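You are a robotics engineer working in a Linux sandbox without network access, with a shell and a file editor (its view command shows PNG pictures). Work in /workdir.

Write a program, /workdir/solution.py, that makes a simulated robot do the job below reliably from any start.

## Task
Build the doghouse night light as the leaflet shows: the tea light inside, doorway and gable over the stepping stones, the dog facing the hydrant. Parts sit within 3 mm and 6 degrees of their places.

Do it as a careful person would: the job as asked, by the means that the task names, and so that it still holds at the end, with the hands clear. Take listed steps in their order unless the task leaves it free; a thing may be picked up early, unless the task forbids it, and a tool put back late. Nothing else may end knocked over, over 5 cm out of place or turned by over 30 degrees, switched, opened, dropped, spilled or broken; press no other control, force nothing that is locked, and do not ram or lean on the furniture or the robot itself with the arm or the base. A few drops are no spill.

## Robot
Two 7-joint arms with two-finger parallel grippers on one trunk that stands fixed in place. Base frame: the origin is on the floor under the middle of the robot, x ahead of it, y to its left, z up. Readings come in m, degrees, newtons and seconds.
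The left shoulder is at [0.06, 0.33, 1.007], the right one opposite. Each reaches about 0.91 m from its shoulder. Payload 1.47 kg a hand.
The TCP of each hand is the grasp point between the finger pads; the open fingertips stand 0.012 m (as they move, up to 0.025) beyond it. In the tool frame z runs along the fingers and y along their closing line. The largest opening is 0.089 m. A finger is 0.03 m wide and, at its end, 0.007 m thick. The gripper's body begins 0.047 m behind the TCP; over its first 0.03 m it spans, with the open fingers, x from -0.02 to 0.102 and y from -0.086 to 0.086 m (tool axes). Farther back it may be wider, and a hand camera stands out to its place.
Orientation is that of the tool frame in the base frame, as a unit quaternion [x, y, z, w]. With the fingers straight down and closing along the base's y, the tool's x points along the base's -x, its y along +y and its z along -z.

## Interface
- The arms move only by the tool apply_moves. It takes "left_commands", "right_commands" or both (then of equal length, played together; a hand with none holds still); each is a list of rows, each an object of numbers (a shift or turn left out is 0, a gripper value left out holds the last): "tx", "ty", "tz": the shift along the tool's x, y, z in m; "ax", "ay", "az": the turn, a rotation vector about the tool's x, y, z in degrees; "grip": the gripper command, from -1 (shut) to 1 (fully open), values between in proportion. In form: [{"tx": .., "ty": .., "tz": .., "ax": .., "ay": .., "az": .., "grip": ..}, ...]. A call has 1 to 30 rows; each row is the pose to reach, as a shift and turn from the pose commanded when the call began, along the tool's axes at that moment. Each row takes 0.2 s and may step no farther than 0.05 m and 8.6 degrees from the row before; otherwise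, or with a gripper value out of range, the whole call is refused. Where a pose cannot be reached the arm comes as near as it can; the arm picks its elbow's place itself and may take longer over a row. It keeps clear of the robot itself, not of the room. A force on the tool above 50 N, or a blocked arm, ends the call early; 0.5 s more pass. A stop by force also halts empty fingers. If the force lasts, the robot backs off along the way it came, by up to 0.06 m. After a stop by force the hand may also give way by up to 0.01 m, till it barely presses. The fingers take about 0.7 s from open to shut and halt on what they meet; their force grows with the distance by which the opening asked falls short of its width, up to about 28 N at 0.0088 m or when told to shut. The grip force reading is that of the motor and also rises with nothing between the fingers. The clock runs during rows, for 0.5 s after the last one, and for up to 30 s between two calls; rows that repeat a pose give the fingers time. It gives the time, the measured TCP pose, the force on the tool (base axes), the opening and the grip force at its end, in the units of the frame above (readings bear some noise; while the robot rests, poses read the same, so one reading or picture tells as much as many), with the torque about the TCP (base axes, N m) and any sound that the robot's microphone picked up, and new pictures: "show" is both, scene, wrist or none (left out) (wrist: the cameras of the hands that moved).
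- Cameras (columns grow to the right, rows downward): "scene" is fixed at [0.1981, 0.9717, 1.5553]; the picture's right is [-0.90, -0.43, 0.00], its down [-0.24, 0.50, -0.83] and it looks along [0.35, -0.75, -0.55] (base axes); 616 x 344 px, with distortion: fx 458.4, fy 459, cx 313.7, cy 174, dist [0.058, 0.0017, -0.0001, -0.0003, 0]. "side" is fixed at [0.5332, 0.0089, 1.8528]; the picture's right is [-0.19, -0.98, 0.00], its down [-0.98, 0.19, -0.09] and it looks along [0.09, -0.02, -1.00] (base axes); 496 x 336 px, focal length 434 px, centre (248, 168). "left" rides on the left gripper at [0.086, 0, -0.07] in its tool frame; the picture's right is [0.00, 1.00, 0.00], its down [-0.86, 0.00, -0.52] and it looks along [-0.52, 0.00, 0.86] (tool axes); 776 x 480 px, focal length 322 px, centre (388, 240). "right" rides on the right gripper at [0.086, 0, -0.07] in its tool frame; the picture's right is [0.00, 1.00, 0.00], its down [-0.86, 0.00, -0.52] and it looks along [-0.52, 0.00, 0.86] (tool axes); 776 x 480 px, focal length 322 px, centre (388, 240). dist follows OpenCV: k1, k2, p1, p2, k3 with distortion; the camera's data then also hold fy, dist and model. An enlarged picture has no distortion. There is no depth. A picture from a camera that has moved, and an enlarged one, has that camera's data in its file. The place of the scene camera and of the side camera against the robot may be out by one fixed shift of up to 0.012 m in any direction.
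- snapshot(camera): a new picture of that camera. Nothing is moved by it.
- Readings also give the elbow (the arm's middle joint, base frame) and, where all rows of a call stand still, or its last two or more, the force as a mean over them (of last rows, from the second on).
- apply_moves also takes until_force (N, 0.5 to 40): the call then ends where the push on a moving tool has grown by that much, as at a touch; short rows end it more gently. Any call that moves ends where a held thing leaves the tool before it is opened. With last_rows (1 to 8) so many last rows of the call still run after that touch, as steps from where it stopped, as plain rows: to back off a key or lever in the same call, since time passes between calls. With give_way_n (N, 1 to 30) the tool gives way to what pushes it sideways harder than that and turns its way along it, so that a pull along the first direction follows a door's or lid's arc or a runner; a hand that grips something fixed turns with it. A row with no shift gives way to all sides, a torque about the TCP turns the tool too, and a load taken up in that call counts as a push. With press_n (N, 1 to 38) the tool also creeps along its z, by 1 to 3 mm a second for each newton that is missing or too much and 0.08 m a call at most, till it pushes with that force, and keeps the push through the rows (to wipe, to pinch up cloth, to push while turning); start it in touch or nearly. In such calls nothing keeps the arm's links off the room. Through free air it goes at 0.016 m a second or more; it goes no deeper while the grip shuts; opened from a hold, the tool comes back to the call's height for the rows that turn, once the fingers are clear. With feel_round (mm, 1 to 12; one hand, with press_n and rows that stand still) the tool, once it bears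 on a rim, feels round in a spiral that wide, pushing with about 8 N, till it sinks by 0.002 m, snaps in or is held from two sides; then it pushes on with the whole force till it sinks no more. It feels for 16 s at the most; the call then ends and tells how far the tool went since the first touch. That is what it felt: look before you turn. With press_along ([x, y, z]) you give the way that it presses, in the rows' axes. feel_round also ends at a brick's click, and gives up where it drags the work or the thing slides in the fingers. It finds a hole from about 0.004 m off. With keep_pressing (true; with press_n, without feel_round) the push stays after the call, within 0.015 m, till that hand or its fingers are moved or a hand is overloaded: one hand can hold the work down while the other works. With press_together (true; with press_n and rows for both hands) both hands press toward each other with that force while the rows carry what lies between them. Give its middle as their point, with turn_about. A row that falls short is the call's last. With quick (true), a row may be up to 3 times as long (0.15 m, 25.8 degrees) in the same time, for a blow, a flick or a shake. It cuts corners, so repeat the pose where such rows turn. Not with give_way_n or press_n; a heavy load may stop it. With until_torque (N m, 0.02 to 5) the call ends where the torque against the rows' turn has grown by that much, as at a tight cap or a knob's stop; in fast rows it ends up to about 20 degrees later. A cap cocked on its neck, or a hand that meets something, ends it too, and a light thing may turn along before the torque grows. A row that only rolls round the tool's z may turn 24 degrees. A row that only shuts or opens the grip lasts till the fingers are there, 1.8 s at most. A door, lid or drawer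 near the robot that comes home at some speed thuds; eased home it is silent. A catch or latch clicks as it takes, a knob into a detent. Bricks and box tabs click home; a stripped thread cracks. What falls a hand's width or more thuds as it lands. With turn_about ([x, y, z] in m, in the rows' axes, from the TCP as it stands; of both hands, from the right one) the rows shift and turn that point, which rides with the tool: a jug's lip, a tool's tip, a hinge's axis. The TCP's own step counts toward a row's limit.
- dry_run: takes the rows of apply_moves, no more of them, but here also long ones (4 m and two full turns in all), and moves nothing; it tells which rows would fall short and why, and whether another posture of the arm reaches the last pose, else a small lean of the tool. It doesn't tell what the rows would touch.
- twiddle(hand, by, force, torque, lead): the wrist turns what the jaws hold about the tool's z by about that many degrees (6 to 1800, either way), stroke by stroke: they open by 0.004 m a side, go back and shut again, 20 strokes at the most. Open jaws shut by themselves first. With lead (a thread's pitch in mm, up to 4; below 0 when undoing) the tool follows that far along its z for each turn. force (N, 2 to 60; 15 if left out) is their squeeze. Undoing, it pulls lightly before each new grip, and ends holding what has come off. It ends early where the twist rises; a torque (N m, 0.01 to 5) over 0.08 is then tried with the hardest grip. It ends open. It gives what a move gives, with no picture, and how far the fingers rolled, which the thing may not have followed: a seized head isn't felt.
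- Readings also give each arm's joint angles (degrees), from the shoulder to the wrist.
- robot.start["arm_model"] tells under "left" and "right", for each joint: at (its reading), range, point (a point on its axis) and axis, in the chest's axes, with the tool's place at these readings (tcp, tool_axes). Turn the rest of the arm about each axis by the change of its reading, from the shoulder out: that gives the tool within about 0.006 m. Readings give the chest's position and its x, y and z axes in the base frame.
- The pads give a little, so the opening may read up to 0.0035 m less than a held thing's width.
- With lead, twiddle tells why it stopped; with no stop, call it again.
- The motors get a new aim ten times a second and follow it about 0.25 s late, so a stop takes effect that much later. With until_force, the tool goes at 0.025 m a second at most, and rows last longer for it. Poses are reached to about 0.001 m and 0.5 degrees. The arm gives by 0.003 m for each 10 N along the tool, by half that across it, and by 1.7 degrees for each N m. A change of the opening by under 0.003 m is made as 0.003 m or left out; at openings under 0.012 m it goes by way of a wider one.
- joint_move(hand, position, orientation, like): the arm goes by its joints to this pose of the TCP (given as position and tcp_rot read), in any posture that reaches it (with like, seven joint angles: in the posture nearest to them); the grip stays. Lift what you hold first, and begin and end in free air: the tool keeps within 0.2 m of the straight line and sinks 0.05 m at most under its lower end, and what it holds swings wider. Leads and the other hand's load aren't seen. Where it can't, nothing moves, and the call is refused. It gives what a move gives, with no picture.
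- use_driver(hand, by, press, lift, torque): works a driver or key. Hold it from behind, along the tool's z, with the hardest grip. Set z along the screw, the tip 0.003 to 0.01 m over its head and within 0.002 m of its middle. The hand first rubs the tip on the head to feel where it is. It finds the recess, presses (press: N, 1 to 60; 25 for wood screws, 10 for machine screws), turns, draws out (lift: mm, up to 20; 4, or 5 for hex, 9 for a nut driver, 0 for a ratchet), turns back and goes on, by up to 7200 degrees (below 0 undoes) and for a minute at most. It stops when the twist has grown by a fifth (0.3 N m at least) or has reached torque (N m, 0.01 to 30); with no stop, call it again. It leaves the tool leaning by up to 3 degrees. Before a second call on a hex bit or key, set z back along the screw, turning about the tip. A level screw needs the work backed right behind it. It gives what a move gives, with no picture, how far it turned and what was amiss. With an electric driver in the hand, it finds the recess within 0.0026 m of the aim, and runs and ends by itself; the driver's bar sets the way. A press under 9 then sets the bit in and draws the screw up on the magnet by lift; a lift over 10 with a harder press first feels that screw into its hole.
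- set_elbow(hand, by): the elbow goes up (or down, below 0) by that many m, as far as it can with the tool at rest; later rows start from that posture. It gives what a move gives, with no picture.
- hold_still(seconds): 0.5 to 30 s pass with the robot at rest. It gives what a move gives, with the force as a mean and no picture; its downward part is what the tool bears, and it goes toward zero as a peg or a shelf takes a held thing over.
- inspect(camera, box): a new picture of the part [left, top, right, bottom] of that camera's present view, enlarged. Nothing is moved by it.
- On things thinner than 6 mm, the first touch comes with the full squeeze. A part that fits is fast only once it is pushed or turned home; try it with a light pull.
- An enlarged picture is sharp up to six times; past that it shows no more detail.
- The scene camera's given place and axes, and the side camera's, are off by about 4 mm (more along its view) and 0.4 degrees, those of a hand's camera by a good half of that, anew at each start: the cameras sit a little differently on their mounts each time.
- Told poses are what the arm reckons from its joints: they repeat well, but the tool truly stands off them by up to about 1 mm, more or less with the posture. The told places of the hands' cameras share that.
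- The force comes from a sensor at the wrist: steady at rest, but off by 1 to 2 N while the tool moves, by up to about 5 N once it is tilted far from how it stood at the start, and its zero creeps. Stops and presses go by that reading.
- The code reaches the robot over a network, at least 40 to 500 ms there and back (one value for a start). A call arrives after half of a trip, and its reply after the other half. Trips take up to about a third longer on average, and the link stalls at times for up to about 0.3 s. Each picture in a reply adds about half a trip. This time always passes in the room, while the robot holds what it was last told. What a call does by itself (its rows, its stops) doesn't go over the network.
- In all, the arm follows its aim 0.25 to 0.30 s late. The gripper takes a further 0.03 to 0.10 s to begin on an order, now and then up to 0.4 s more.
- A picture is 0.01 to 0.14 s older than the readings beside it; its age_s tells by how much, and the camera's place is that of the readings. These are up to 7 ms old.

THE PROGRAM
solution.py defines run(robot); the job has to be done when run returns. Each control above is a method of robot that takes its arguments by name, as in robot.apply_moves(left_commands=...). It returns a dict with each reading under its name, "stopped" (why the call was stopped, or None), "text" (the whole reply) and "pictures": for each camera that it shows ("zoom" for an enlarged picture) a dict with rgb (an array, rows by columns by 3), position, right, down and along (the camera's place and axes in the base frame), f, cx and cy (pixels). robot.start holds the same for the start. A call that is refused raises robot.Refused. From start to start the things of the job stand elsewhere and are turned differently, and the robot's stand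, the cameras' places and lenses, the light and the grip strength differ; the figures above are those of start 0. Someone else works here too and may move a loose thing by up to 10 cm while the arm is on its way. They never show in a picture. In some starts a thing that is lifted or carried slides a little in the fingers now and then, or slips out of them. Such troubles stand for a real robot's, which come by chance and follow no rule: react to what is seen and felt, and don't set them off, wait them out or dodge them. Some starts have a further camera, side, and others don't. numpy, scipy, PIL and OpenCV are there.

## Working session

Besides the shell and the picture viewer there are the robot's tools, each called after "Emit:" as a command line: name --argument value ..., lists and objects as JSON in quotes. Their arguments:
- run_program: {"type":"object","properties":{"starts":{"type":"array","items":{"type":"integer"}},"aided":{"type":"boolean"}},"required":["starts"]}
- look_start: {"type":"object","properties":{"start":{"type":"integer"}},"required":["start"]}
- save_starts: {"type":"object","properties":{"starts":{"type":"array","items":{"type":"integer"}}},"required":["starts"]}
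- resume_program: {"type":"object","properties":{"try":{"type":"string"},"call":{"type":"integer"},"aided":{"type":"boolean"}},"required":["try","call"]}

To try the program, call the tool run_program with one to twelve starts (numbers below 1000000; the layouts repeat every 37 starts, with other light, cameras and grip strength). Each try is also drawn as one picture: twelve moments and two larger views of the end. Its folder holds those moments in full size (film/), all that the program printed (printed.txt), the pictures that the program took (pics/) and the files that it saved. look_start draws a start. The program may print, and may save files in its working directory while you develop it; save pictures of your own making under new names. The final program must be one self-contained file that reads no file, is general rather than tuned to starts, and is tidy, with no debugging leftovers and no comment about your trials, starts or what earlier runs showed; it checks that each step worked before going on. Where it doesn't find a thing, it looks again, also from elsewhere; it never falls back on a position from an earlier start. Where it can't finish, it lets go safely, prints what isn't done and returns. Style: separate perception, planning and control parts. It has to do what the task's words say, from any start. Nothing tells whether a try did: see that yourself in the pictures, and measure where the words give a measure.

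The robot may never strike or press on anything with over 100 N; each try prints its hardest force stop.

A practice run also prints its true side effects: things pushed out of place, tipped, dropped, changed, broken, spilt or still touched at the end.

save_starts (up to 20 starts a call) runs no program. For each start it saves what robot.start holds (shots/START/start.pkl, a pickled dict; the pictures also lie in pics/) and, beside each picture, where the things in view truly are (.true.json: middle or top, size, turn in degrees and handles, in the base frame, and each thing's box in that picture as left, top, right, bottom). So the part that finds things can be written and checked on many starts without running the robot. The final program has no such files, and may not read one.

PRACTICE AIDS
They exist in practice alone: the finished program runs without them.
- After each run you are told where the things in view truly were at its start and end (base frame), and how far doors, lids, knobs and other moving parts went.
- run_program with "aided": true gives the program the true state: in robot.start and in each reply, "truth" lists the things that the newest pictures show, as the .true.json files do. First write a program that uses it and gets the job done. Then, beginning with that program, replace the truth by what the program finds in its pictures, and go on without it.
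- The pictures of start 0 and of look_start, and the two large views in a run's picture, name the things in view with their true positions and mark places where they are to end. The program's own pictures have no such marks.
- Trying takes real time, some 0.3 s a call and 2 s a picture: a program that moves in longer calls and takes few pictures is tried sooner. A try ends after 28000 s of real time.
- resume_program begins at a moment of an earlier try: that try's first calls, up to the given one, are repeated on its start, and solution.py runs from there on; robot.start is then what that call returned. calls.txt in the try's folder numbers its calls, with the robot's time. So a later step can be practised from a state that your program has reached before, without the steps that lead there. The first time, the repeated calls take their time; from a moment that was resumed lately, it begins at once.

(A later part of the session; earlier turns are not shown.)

```bash
cd /workdir && cat src/j_build.py
```

```text
# ======================================================================
# Control: looking for the parts
# ======================================================================

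STEEP, ANY, OBLIQUE = (74, 86), (50, 62, 74, 86), (30, 42, 54)

# Stretches of the table (mm on the tray), the arm that looks at each, and from how many sides.
SURVEY = [(((-200, 220), (100, 490)), 0, 3), (((-200, 160), (-160, 140)), 0, 2),
          (((-200, 220), (-380, -40)), 1, 4), (((-200, 220), (-560, -260)), 1, 3)]
TABLE = (-205, 265), (-580, 520)
SEARCH_HEIGHTS = (-20, -5, 12)
SEARCH_ORDER = [ROOF, TEA_LIGHT, TREE, HYDRANT, DOG, BONE, DOORWAY, WALL, FENCE, HOUSE_POST, FENCE_POST]


def around(centre, across, up=0.0):
    """The corners of a box round a point."""
    return centre + box(across, across, up)


class Scout:
    """Moves the cameras about until the places of all parts are known."""

    def __init__(self, crew):
        self.crew = crew
        self.last_eyes = collections.defaultdict(list)

    @property
    def scene(self):
        return self.crew.scene

    def begin(self):
        self.crew.scene = Scene(self.find_plate())
        views = self.survey()
        errors = self.scene.calibrate(views)
        for arm in self.crew.arms:
            arm.mount, arm.cast = errors.get(arm.side, (arm.mount, arm.cast))
        self.scene.search_all(views, self.scene.grid(*TABLE, SEARCH_HEIGHTS, 5), self.missing())
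        self.scene.clutter = find_clutter(self.scene.evidence(views), self.scene.tray)

    def find_plate(self):
        for y in (0.0, 0.15, -0.15):
            points = np.array([(x, y + dy, PLATE_HEIGHT) for x in np.linspace(0.46, 0.74, 5)
                               for dy in np.linspace(-0.23, 0.25, 5)])
            for arm in self.crew.arms:
                plates = map(fit_plate, self.crew.pictures(points, 0.45, [(60, 75)], [arm]))
                plate = next(filter(None, plates), None)
                if plate:
                    return plate
        raise Trouble("the base plate is not in sight")

    def fresh_pictures(self, topic, *wishes, **options):
        """Views from other sides than the last time that this topic was looked at."""
        views = self.crew.pictures(*wishes, earlier=self.last_eyes[topic], **options)
        self.last_eyes[topic] = [view.eye for view in views[1:]]
        return views

    def survey(self):
        views = []
        for stretch, index, count in SURVEY:
            points = self.scene.grid(*stretch, [RACK_TOP], 60)
            views += self.fresh_pictures(stretch, points, 0.4, [STEEP] + [ANY] * (count - 1), [self.crew.arms[index]])
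        return views

    def missing(self):
        return sorted((p for p in self.scene.parts if p.T is None), key=lambda p: SEARCH_ORDER.index(p.kind))

    def update(self, kind):
        """Looks for parts that have gone missing, or that are needed now, and studies those only glimpsed."""
        def wanted():
            needed = not any(part.kind is kind for part in self.scene.loose())
            return [part for part in self.missing() if not part.sought or (needed and part.kind is kind)]

        for _ in range(2):
            for part in wanted():
                if part.T is None and part.last_seen is not None:
                    self.search_near(part)
            if wanted():
                self.search_table()
            for part in self.missing():
                part.sought = True
            for part in self.scene.loose():
                if not part.studied:
                    self.study(part)
            if all(part.sought for part in self.missing()):
                return

    def search_near(self, part):
        x, y, _ = carry(inverse(self.scene.tray.T), carry(part.last_seen, part.shape.middle)) / MM
        stretch = [np.clip((c - 135, c + 135), *limits) for c, limits in zip((x, y), TABLE)]
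        views = self.fresh_pictures(part, self.scene.grid(*stretch, [RACK_TOP], 45), 0.3, [STEEP, ANY, ANY])
        self.scene.anchor(views)
        self.scene.search_all(views, self.scene.grid(*stretch, SEARCH_HEIGHTS, 4), self.missing())

    def search_table(self):
        views = self.survey()
        self.scene.anchor(views)
        self.scene.review(views, self.scene.loose())
        self.scene.search_all(views, self.scene.grid(*TABLE, (*SEARCH_HEIGHTS, 40, 80), 5), self.missing())

    def study(self, part):
        points = carry(part.T, part.shape.skin_point[::1 + len(part.shape.skin_point) // 40])
        points = np.vstack([points, part.middle + 0.03 * Z])
        window = around(part.middle, part.shape.radius + 0.025, part.shape.radius)
        views = self.fresh_pictures(part, points, 0.22, [(62, 74, 86), OBLIQUE], window=window, through=[part])
        self.scene.study(views, part)

    def audit(self):
        """Looks over the plate and all that is built on it."""
        points = self.scene.grid((-80, 45), (-125, 45), [0, 50], 30)
        window = self.scene.grid((-110, 80), (-160, 85), [-20, 120], 120)
        self.scene.audit(self.fresh_pictures("plate", points, 0.3, [STEEP, OBLIQUE, OBLIQUE], window=window,
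                                             through=list(self.scene.built.values())))


# ======================================================================
# Control: building
# ======================================================================

TOUCH = 5.0
ATTEMPTS = 16
SIDESTEPS = np.array([(0, 0), (0, 0), (0.3, 0.6), (-0.3, -0.6), (-1, 1), (1, -1)]) * MM


class Builder:
    def __init__(self, robot):
        self.crew = Crew(robot)
        self.scout = Scout(self.crew)

    @property
    def scene(self):
        return self.crew.scene

    def open_seats(self):
        return [seat for seat in self.scene.seats if seat not in self.scene.built]

    def build(self):
        self.crew.unfold()
        self.scout.begin()
        for _ in range(3):
            for _ in range(2 * len(self.scene.seats)):
                if self.open_seats() and not self.fill(self.open_seats()[0]):
                    return
            self.scout.audit()
            if not self.open_seats():
                return

    def fill(self, seat):
        """Works on a seat till it is filled, and tells whether it is.

        The plate is looked over after any trouble, and before the roof shuts the house.
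        """
        doubt = seat.kind is ROOF
        for _ in range(ATTEMPTS):
            try:
                self.scout.update(seat.kind)
                if doubt:
                    doubt = False
                    self.scout.audit()
                    self.scout.update(seat.kind)
                if self.awaits_others(seat):
                    return True
                self.work_on(seat)
            except Trouble as trouble:
                print(f"{seat.kind.name}: {trouble}")
                doubt = True
                with contextlib.suppress(Trouble):
                    self.recover()
            if seat in self.scene.built:
                return True
        return False

    def awaits_others(self, seat):
        """Whether a step has to wait because something that it rests on, or shuts in, has come loose."""
        before = self.scene.seats[:self.scene.seats.index(seat)]
        return any(other.kind in NEEDS.get(seat.kind, ()) and other not in self.scene.built for other in before)

    def work_on(self, seat):
        """Makes one transfer toward filling a seat."""
        parts = [part for part in self.scene.loose() if part.kind is seat.kind]
        for part in parts:
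            if seat.holds(part.T):
                self.scene.built[seat] = part
                return
        transfer = next_transfer(self.scene, self.crew.arms, parts, seat)
        if transfer is None:
            for part in parts:
                part.studied = False
            raise Trouble("no way to get one to its place" if parts else "none is in sight")
        try:
            self.take(transfer)
            self.put(transfer)
        except Trouble:
            transfer.part.failures[transfer.manner] += transfer.part.T is not None
            raise

    def take(self, transfer):
        arm, part, grip, scene = transfer.arm, transfer.part, transfer.grip, self.scene
        depth, obstacles = scene.seat_of(part).depth, scene.obstacles(part)
        opening = finger_room(part.T @ grip.tool, grip.width, depth, obstacles)
        postures = postures_at(arm, part.T @ grip.tool, depth, obstacles)
        self.crew.spread(arm, opening)
        self.crew.bring(arm, part.T @ grip.tool @ shift(z=-STAND_OFF), postures[1], postures)

        view = arm.close_up(around(part.middle, part.shape.radius + 0.03, 0.02))
        if not scene.confirm(view, part):
            raise Trouble("something is not where it was")
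        arm.trust(view)

        tool = part.T @ grip.tool
        stopped = arm.line(tool @ shift(z=-0.8 * STAND_OFF), until_force=6) or arm.line(tool, until_force=6)
        if stopped and gap(arm.T, tool)[0] < 1.5 * MM:
            stopped = None
        scene.unbuild(part)
        if not stopped:
            arm.open_to(0.0)
        if stopped or not arm.holds(grip.width):
            arm.open_to(opening)
            arm.line(arm.T @ shift(z=-STAND_OFF), step=0.01)
            raise Trouble(stopped or "the jaws did not close on it")
        scene.held, arm.load, arm.grasp, arm.width = part, part, inverse(grip.tool), grip.width
        stopped = arm.line(moved(arm.T, (depth + 2 * HOVER) * Z), until_force=15)
        if stopped or not arm.holds(grip.width):
            raise Trouble(stopped or "it slipped out of the jaws")

    def put(self, transfer):
        arm, seat, scene = transfer.arm, transfer.seat, self.scene

        def tool(height, sidestep=(0, 0)):
            target = scene.true_pose(seat) @ shift(*sidestep)
            return moved(target, height * Z) @ transfer.symmetry @ inverse(arm.grasp)

        postures = postures_at(arm, tool(0), seat.depth, scene.obstacles())
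        if postures is None:
            raise Trouble("the place is out of reach with this hold")
        self.crew.bring(arm, tool(seat.depth + 2 * HOVER), postures[2], postures)
        eyes = []
        for attempt, sidestep in enumerate(SIDESTEPS):
            observer = self.post_observer(arm, seat, postures, eyes)
            for _ in range(3):
                self.sight(arm, observer, seat)
                level = moved(tool(0), (arm.T[2, 3] - tool(0)[2, 3]) * Z)
                distance, angle = gap(arm.T, level)
                if distance < 2.5 * MM and angle < 2.5:
                    break
                if not hand_clear(arm, tool(seat.depth + 1.5 * HOVER), scene.obstacles(), MM):
                    raise Trouble("no room for the hand with this hold")
                self.guarded(arm, tool(seat.depth + 1.5 * HOVER))
            room = release_room(tool(0), arm.width, seat.depth, scene.obstacles())
            if room is None:
                raise Trouble("no room for the fingers with this hold")
            short, opening = room
            depth = max(seat.depth - short, 0)
            self.guarded(arm, tool(short + depth + 4 * MM, sidestep))
            height = self.lower(arm, depth, lambda height: tool(short + height, sidestep), TOUCH + attempt)
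            if height < (2 if depth else 4) * MM:
                return self.release(arm, observer, seat, opening)
            self.guarded(arm, moved(arm.T, (depth + 1.5 * HOVER - height) * Z), 20)
        raise Trouble("it does not go in")

    def lower(self, arm, depth, tool_at, force):
        """Lowers the held part till it bears; once it is in, it is pushed more firmly. Gives its height over the seat."""
        heights = np.r_[depth + np.arange(3, -4, -1) * MM, np.arange(depth - 5 * MM, -3.5 * MM, -2 * MM)]
        for push in (force, force + 6):
            arm.follow([tool_at(height) for height in heights], until_force=push)
            if not arm.holds(arm.width):
                raise Trouble("it slipped out of the jaws")
            height = arm.T[2, 3] - tool_at(0)[2, 3]
            if not 2 * MM < height < depth - 2.5 * MM:
                break
            heights = np.arange(height, -4 * MM, -1.5 * MM)
        return height

    def guarded(self, arm, goal, force=8):
        stopped = arm.line(goal, until_force=force)
        if stopped:
            raise Trouble(stopped)

    def post_observer(self, arm, seat, postures, eyes):
        """Has the other arm watch the held part and its seat, if it can."""
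        part, mouth = arm.load, seat.T[:3, 3] + seat.depth * Z
        low = part.shape.skin_point[np.argsort(part.shape.skin_point @ part.T[2, :3])]
        low = carry(part.T, low[:int(0.6 * len(low)):1 + len(low) // 40])
        points = np.vstack([low, around(mouth + 2 * MM * Z, 0.4 * part.shape.radius)[::2]])
        for distance in (0.24, 0.36):
            outlook = Outlook(points, distance, (25, 35, 45, 55), [arm.camera[:3, 3], *eyes], arm.T[:3, 1])
            observer = self.crew.aim(outlook, [self.crew.other(arm)], postures)
            if observer:
                eyes.append(observer.camera[:3, 3])
                return observer
        return None

    def watch(self, arm, observer, part, seat):
        """Views of a part at a seat by the arm's own camera and by the observer's."""
        window = np.vstack([carry(part.T, part.shape.corners), around(seat.T[:3, 3], 0.05)])
        views = [arm.close_up(window)]
        if observer:
            hand = [Body(hand_shape(arm.opening, as_screen), arm.T) for as_screen in (True, False)]
            views.append(observer.close_up(window, hand))
        return views

    def sight(self, arm, observer, seat):
        """Measures how the part sits in the hand, and how the hand stands to the seat."""
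        views = self.watch(arm, observer, arm.load, seat)
        if not arm.holds(arm.width):
            raise Trouble("it slipped out of the jaws")
        cameras = self.scene.anchor(views)
        if observer and seat in self.scene.seats and self.scene.follow_plate(views):
            cameras = self.scene.anchor(views)
        arm.trust(views[0])
        arm.load.T = arm.T @ arm.grasp
        if not self.scene.locate_held(views, cameras, arm.T, seat):
            raise Trouble("it does not show in the hand")
        arm.trust(views[0])
        arm.grasp = inverse(arm.T) @ arm.load.T

    def release(self, arm, observer, seat, opening):
        part = self.let_go(arm, opening)
        if seat.depth:
            if self.scene.check_seated(self.watch(arm, observer, part, seat), part, seat):
                if seat in self.scene.seats:
                    self.scene.built[seat] = part
            else:
                raise Trouble("it does not sit right")

    def let_go(self, arm, opening):
        part = arm.load
        self.scene.held = arm.load = None
        part.studied = False
        arm.open_to(max(opening, 13 * MM))
        arm.line(arm.T @ shift(z=-STAND_OFF), step=5 * MM, until_force=10)
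        return part

    def recover(self):
        """Gets the hands empty and off whatever they have met."""
        for arm in self.crew.arms:
            if arm.load and not arm.holds(arm.width):
                self.scene.forget(arm.load)
                self.scene.held = arm.load = None
            if arm.load:
                self.set_down(arm)

    def set_down(self, arm):
        """Puts what an arm holds into a rack or on the mat."""
        planner = Planner(self.scene, [arm], arm.load)
        for transfer in itertools.islice(planner.refuges(Grip(inverse(arm.grasp), arm.width)), 2):
            try:
                return self.put(transfer)
            except Trouble:
                if not arm.load or not arm.holds(arm.width):
                    return self.recover()
        for place in planner.resting_places(as_it_is=True):
            tool = moved(place.T, 0.035 * Z) @ inverse(arm.grasp)
            q, met = arm.chain.solve([tool])
            if met[0] and self.crew.travel(arm, tool, q[0]):
                break
        arm.line(moved(arm.T, (PLATE_HEIGHT - 0.05 - arm.load.bottom) * Z), step=3 * MM, until_force=3)
        self.let_go(arm, arm.width + 10 * MM)

    def finish(self):
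        """Lets go of what is still held, and takes the hands away."""
        with contextlib.suppress(Trouble):
            self.recover()
        for arm in self.crew.arms * 2:
            with contextlib.suppress(Trouble):
                self.crew.park(arm)


def run(robot):
    builder = Builder(robot)
    try:
        builder.build()
    except (Trouble, robot.Refused) as trouble:
        print(f"Stopped: {trouble}")
    builder.finish()
    undone = [seat.kind.name for seat in builder.open_seats()] if builder.scene else ["everything"]
    print("Not in place: " + ", ".join(undone) if undone else "The doghouse is built.")
```

```bash
cd /workdir && cat src/e_scene.py
```

```text
# ======================================================================
# Perception: what is known of the table
# ======================================================================

CONVINCING, DOUBTFUL = 0.43, 0.27
CAMERA_SLACK = slack(0.8 * MM, 0.1)
SEATED_SLACK = slack((0.3 * MM, 0.3 * MM, 0.2 * MM), (0.12, 0.12, 1.5))


@dataclass(eq=False)
class Part(Body):
    """A part of the kit. Its pose is None while it is not known."""
    kind: Kind
    studied: bool = False
    last_seen: np.ndarray = None
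    sought: bool = False
    failures: collections.Counter = field(default_factory=collections.Counter)

    def put(self, T):
        """Takes a pose; a round part gets the turn about its axis that keeps its y axis level."""
        if T is not None and self.kind.folds == ROUND and abs(T[2, 2]) < 0.99:
            T = T @ turn(Z, heading(T[2, :2]))
        self.T = T


@dataclass(eq=False)
class Seat:
    """A place for a kind of part on a host, and how far the part slides in (0 where it is just laid down)."""
    kind: Kind
    host: Body
    local: np.ndarray
    depth: float

    @property
    def T(self):
        return self.host.T @ self.local

    def misfit(self, T):
        """How far (m, degrees) a part at T is from sitting here."""
        if self.kind.folds == ROUND:
            return np.linalg.norm(T[:3, 3] - self.T[:3, 3]), angle_between(T[:3, 2], self.T[:3, 2])
        return min((gap(self.T @ S, T) for S in self.kind.symmetries), key=lambda g: g[1])

    def holds(self, T):
        """Whether a part at T is home in this seat."""
        distance, angle = self.misfit(T)
        return distance < 2.4 * MM and angle < 5.3

    def engages(self, T):
        """Whether a part at T is in this seat, home or not."""
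        T = max((T @ S for S in self.kind.symmetries), key=lambda T: T[2, 2]) if self.kind.reversible else T
        x, y, z = carry(inverse(self.T), T[:3, 3])
        return np.hypot(x, y) < 3 * MM and -3 * MM < z < self.depth - MM and T[2, 2] > 0.97


class Scene:
    def __init__(self, plate):
        self.plate = plate
        self.tray = Body(tray_shape(), plate.T @ TRAY_FROM_PLATE)
        self.table = Body(table_shape(), self.tray.T)
        sheet = leaflet_shape()
        room = np.vstack([carry(at(x, -20, TABLE_TOP, yaw), sheet.corners) for x in (185, 250) for yaw in (-15, 15)])
        self.leaflet = Body(Shape([(room / MM, "white")], spacing=20.0), self.tray.T)
        self.clutter = []
        self.parts = [Part(kind.shape, None, kind) for kind, _, _ in STEPS]
        self.racks = [Seat(kind, self.tray, T, depth * MM) for kind, T, depth in RACK_SEATS]
        self.seats = [Seat(kind, plate, T, depth * MM) for kind, T, depth in STEPS]
        roof = next(part for part in self.parts if part.kind is ROOF)
        sign = next(seat for seat in self.seats if seat.kind is BONE)
        sign.host, sign.local = roof, at(0, 0, 53)
        self.built = {}
        self.held = None
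        self.rng = np.random.default_rng(0)
        self._fill_racks()

    @property
    def ground(self):
        return [self.table, self.tray, self.plate]

    def placed(self, *but):
        """The parts whose places are known, but for these and the one in a hand."""
        return [p for p in self.parts if p.T is not None and p is not self.held and p not in but]

    def loose(self, *but):
        return [part for part in self.placed(*but) if part not in self.built.values()]

    def obstacles(self, *but):
        return [*self.ground, self.leaflet, *self.clutter, *self.placed(*but)]

    def evidence(self, views, *but):
        standing = self.placed(*but) + [p for p in [self.held] if p and p not in but]
        return [Evidence(view, self.ground, standing, [self.leaflet, *self.clutter]) for view in views]

    def grid(self, x, y, heights, step):
        """Points over a stretch of the table, which is given in millimetres on the tray."""
        axes = [np.linspace(low, high, round((high - low) / step) + 1) for low, high in (x, y)]
        return carry(self.tray.T, np.stack(np.meshgrid(*axes, heights), -1).reshape(-1, 3) * MM)

    def seats_for(self, part):
        """The seats that are there for a part's kind, but for those that other parts are in."""
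        seats = [s for s in self.racks + self.seats if s.kind is part.kind and s.host.T is not None]
        return [s for s in seats if not any(s.engages(p.T) for p in self.placed(part))]

    def seat_of(self, part):
        """The seat that a part is in, or else one that stands for the place where it lies."""
        depth = next((seat.depth for seat in self.seats_for(part) if seat.engages(part.T)), 0.0)
        return Seat(part.kind, part, np.eye(4), depth)

    def guides(self, seat):
        """The posts in whose grooves a wall or a fence runs."""
        posts = [p for p in self.built.values() if p.kind in (HOUSE_POST, FENCE_POST)]
        ends = carry(seat.T, np.outer((-HALF, HALF), X) * MM)
        found = [p for end in ends for p in posts if np.linalg.norm(p.T[:3, 3] - end) < 5 * MM]
        return found if len(found) == 2 and seat.depth > 0.02 else []

    def true_pose(self, seat):
        """The pose for a part in a seat; between posts it follows their grooves as they stand."""
        posts = self.guides(seat)
        if not posts:
            return seat.T
        mouths = []
        for post, side in zip(posts, (1, -1)):
            inward = np.round(side * seat.T[:3, 0] @ post.T[:3, :3])
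            mouths.append(carry(inverse(seat.T) @ post.T, 7 * MM * inward + post.shape.high[2] * Z))
        return seat.T @ shift(*np.mean(mouths, 0)[:2]) @ turn(Z, heading(mouths[1] - mouths[0]))

    def calibrate(self, views):
        """Fits plate, tray and racked parts to the first views; gives each hand's camera error and colour cast."""
        mounts, level = slack((3 * MM, 3 * MM, 5 * MM), 0.35), slack(8 * MM, (0.05, 0.05, 1))
        fit = Fit(views, {self.plate: level}, mount_slack=mounts).run((12, 8, 5, 3))
        self.tray.T = self.plate.T @ TRAY_FROM_PLATE
        for each, reaches in ((None, (6, 4, 3, 2, 1.5)), (slack(0.7 * MM, 0.1), (1.3, 1.0, 0.8))):
            fit = Fit(views, {self.plate: level, self.tray: level}, (), self._fill_racks(), each, mounts).go_on_from(fit)
            fit.run(reaches)
        self.table.T = self.tray.T
        casts = {hand: colour_cast([v for v in views if v.hand == hand], [self.plate, self.tray])
                 for hand in {view.hand for view in views}}
        for view in views:
            view.cast = casts[view.hand]
        self.leaflet = fit_leaflet(views, self.tray) or self.leaflet
        self.review(views, self._fill_racks(), slack(0.5 * MM, 1))
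        return {hand: (fit.twist(hand), cast) for hand, cast in casts.items()}

    def _fill_racks(self):
        spare = list(self.parts)
        for kind, T in RACKED:
            part = next(part for part in spare if part.kind is kind)
            part.T, part.studied = self.tray.T @ T, True
            spare.remove(part)
        return self.placed()

    def anchors(self, *but):
        return [self.plate, self.tray, *(part for part in self.built.values() if part not in but)]

    def anchor(self, views):
        """Sets the cameras of views right by the plate, the tray and what is built; gives that fit."""
        others = [part for part in self.parts if part.T is not None]
        return Fit(views, {}, self.anchors(), others, view_slack=CAMERA_SLACK).run((2, 1.3, 0.8, 0.6))

    def refit(self, views, cameras, free, reaches=(2, 1.2, 0.8, 0.5)):
        """Fits parts together with the cameras, going on from an anchoring fit."""
        others = [part for part in self.parts if part.T is not None]
        Fit(views, free, self.anchors(*free), others, view_slack=CAMERA_SLACK).go_on_from(cameras).run(reaches)

    def credit(self, views, part):
        return credit(self.evidence(views, part), part, self.obstacles(part))

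    def forget(self, part):
        part.last_seen, part.T, part.studied, part.sought = part.T, None, False, False

    def review(self, views, parts, give=slack(MM, 2)):
        """Refits the parts that show in the views, and forgets those that are not where they were; gives these."""
        gone = []
        for part in parts:
            others = self.obstacles(part)
            if edge_support(views, part, others)[1] > 1.8 * part.shape.radius:
                trial = Body(part.shape, part.T)
                Fit(views, {trial: give}, others=others).run((2, 1.2, 0.8, 0.6))
                if credit(self.evidence(views, part), trial, others, enough=2) > DOUBTFUL:
                    part.T = trial.T
                else:
                    gone.append(part)
        for part in gone:
            self.forget(part)
        return gone

    def confirm(self, view, part):
        """Fits a camera together with a part and its neighbours; tells whether all are still where they were."""
        nearby = [other for other in self.loose() if other.distance(part.middle[None])[0] < 0.06]
        self.refit([view], self.anchor([view]), dict.fromkeys([part, *nearby], slack(0.5 * MM, 0.7)))
        return not self.review([view], nearby)

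    def search_all(self, views, points, parts):
        """Looks in the views for parts, near some points."""
        for part in parts:
            evidence, others, seats = self.evidence(views, part), self.obstacles(part), self.seats_for(part)
            best, body = 0.0, None
            if part.last_seen is not None:
                best, body = best_fit(evidence, part.shape, [part.last_seen], others, seats)
            free = points[np.min([o.distance(points) for o in others], 0) > MM]
            for spot in itertools.islice(likely_spots(evidence, part.shape, free), 8):
                if best > 1.25 * CONVINCING:
                    break
                best, body = max((best, body), fit_at(evidence, part.kind, spot, others, seats, self.rng),
                                 key=lambda fit: fit[0])
            if best > CONVINCING:
                part.put(body.T)

    def study(self, views, part):
        """Settles the pose of a part from close views, or forgets the part if it is not there."""
        cameras = self.anchor(views)
        self.refit(views, cameras, {part: slack(3 * MM, 6)}, (3, 2, 1.2, 0.8))
        evidence, others, seats = self.evidence(views, part), self.obstacles(part), self.seats_for(part)
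        starts = [part.T @ turn(Z, a) for a in part.kind.twirls or (0,)]
        best, body = max(best_fit(evidence, part.shape, starts, others, seats, (2, 1.2, 0.8, 0.6)),
                         fit_at(evidence, part.kind, part.middle, others, seats, self.rng), key=lambda fit: fit[0])
        if best < CONVINCING:
            return self.forget(part)
        part.put(body.T)
        part.studied = True

    def locate_held(self, views, cameras, tool, seat):
        """Fits the held part, and the posts that are to guide it; tells whether it is found."""
        part, expected = self.held, self.held.T
        closing = np.abs(tool[:3, 1] @ part.T[:3, :3]) > 0.95
        flat = closing.any() and part.kind.folds in (2, 4)
        give = slack(np.where(closing, 0.6 * MM, 2 * MM), np.where(closing | (not flat), 3, 0.5))
        self.refit(views, cameras, {part: give, **{post: SEATED_SLACK for post in self.guides(seat)}})
        best, fitted = self.credit(views, part) + 0.04, part.T
        slid = climb(self.evidence(views, part), part.shape, poses_in_jaws(tool, expected, self.rng), self.rng)
        for T in distinct([fitted, *slid], part.kind)[1:4]:
            part.T = T
            self.refit(views, cameras, {part: slack(2 * MM, 4)})
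            best, fitted = max((best, fitted), (self.credit(views, part), part.T), key=lambda fit: fit[0])
        part.T = fitted
        self.refit(views, cameras, {part: give}, (0.8, 0.5))
        if part.kind.folds == ROUND:
            part.T = moved(align(expected[:3, 2], part.T[:3, 2]) @ pose(rotation=expected[:3, :3]), part.T[:3, 3])
        if best < DOUBTFUL:
            part.T = expected
        return best >= DOUBTFUL

    def follow_plate(self, views, guesses=()):
        """Finds the plate anew if it has slid on the mat, and takes along what is built; tells whether it has."""
        others = [part for part in self.parts if part.T is not None]
        best, length = edge_support(views, self.plate, others)
        if best > 0.6 or length < 0.3:
            return False
        found, eyes = None, [view.T for view in views]
        for T in [self.plate.T, *guesses]:
            trial = Body(self.plate.shape, T)
            Fit(views, {trial: slack((5 * MM, 5 * MM, 0.1 * MM), (0.02, 0.02, 3))}, [self.tray], others,
                CAMERA_SLACK).run((8, 5, 3, 2, 1.2, 0.8, 0.6))
            support = edge_support(views, trial, others)[0]
            if support > max(best + 0.12, 0.55):
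                best, found = support, trial.T @ inverse(self.plate.T)
            for view, eye in zip(views, eyes):
                view.T = eye
        for body in [self.plate, *self.built.values()] if found is not None else []:
            body.T = found @ body.T
        return found is not None

    def audit(self, views):
        """Checks what is built against views; parts that show and are not home any more count as loose."""
        self.anchor(views)
        if self.follow_plate(views, (plate.T for plate in map(fit_plate, views) if plate)):
            self.anchor(views)
        for seat, part in list(self.built.items()):
            trial, others = Body(part.shape, part.T), self.obstacles(part)
            if edge_support(views, part, others)[1] > 5 * part.shape.radius:
                Fit(views, {trial: slack(1.5 * MM, 3)}, others=others).run((3, 2, 1.2, 0.8, 0.5))
                if not seat.holds(trial.T) or credit(self.evidence(views, part), trial, others, enough=3) < DOUBTFUL:
                    self.unbuild(part)

    def unbuild(self, part):
        part.studied = False
        self.built = {seat: other for seat, other in self.built.items() if other is not part}

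    def check_seated(self, views, part, seat):
        """Fits a part that was just put into a seat, and tells whether it is home."""
        cameras = self.anchor(views)
        self.refit(views, cameras, {part: slack(1.5 * MM, 3)}, (3, 2, 1.2, 0.8, 0.5))
        part.studied = self.credit(views, part) > DOUBTFUL and seat.holds(part.T)
        if part.studied and part.kind in (HOUSE_POST, FENCE_POST):
            part.T = moved(align(part.T[:3, 2], Z) @ pose(rotation=part.T[:3, :3]), seat.T[:3, 3])
            self.refit(views, cameras, {part: SEATED_SLACK}, (1.0, 0.6, 0.5))
        return part.studied
```

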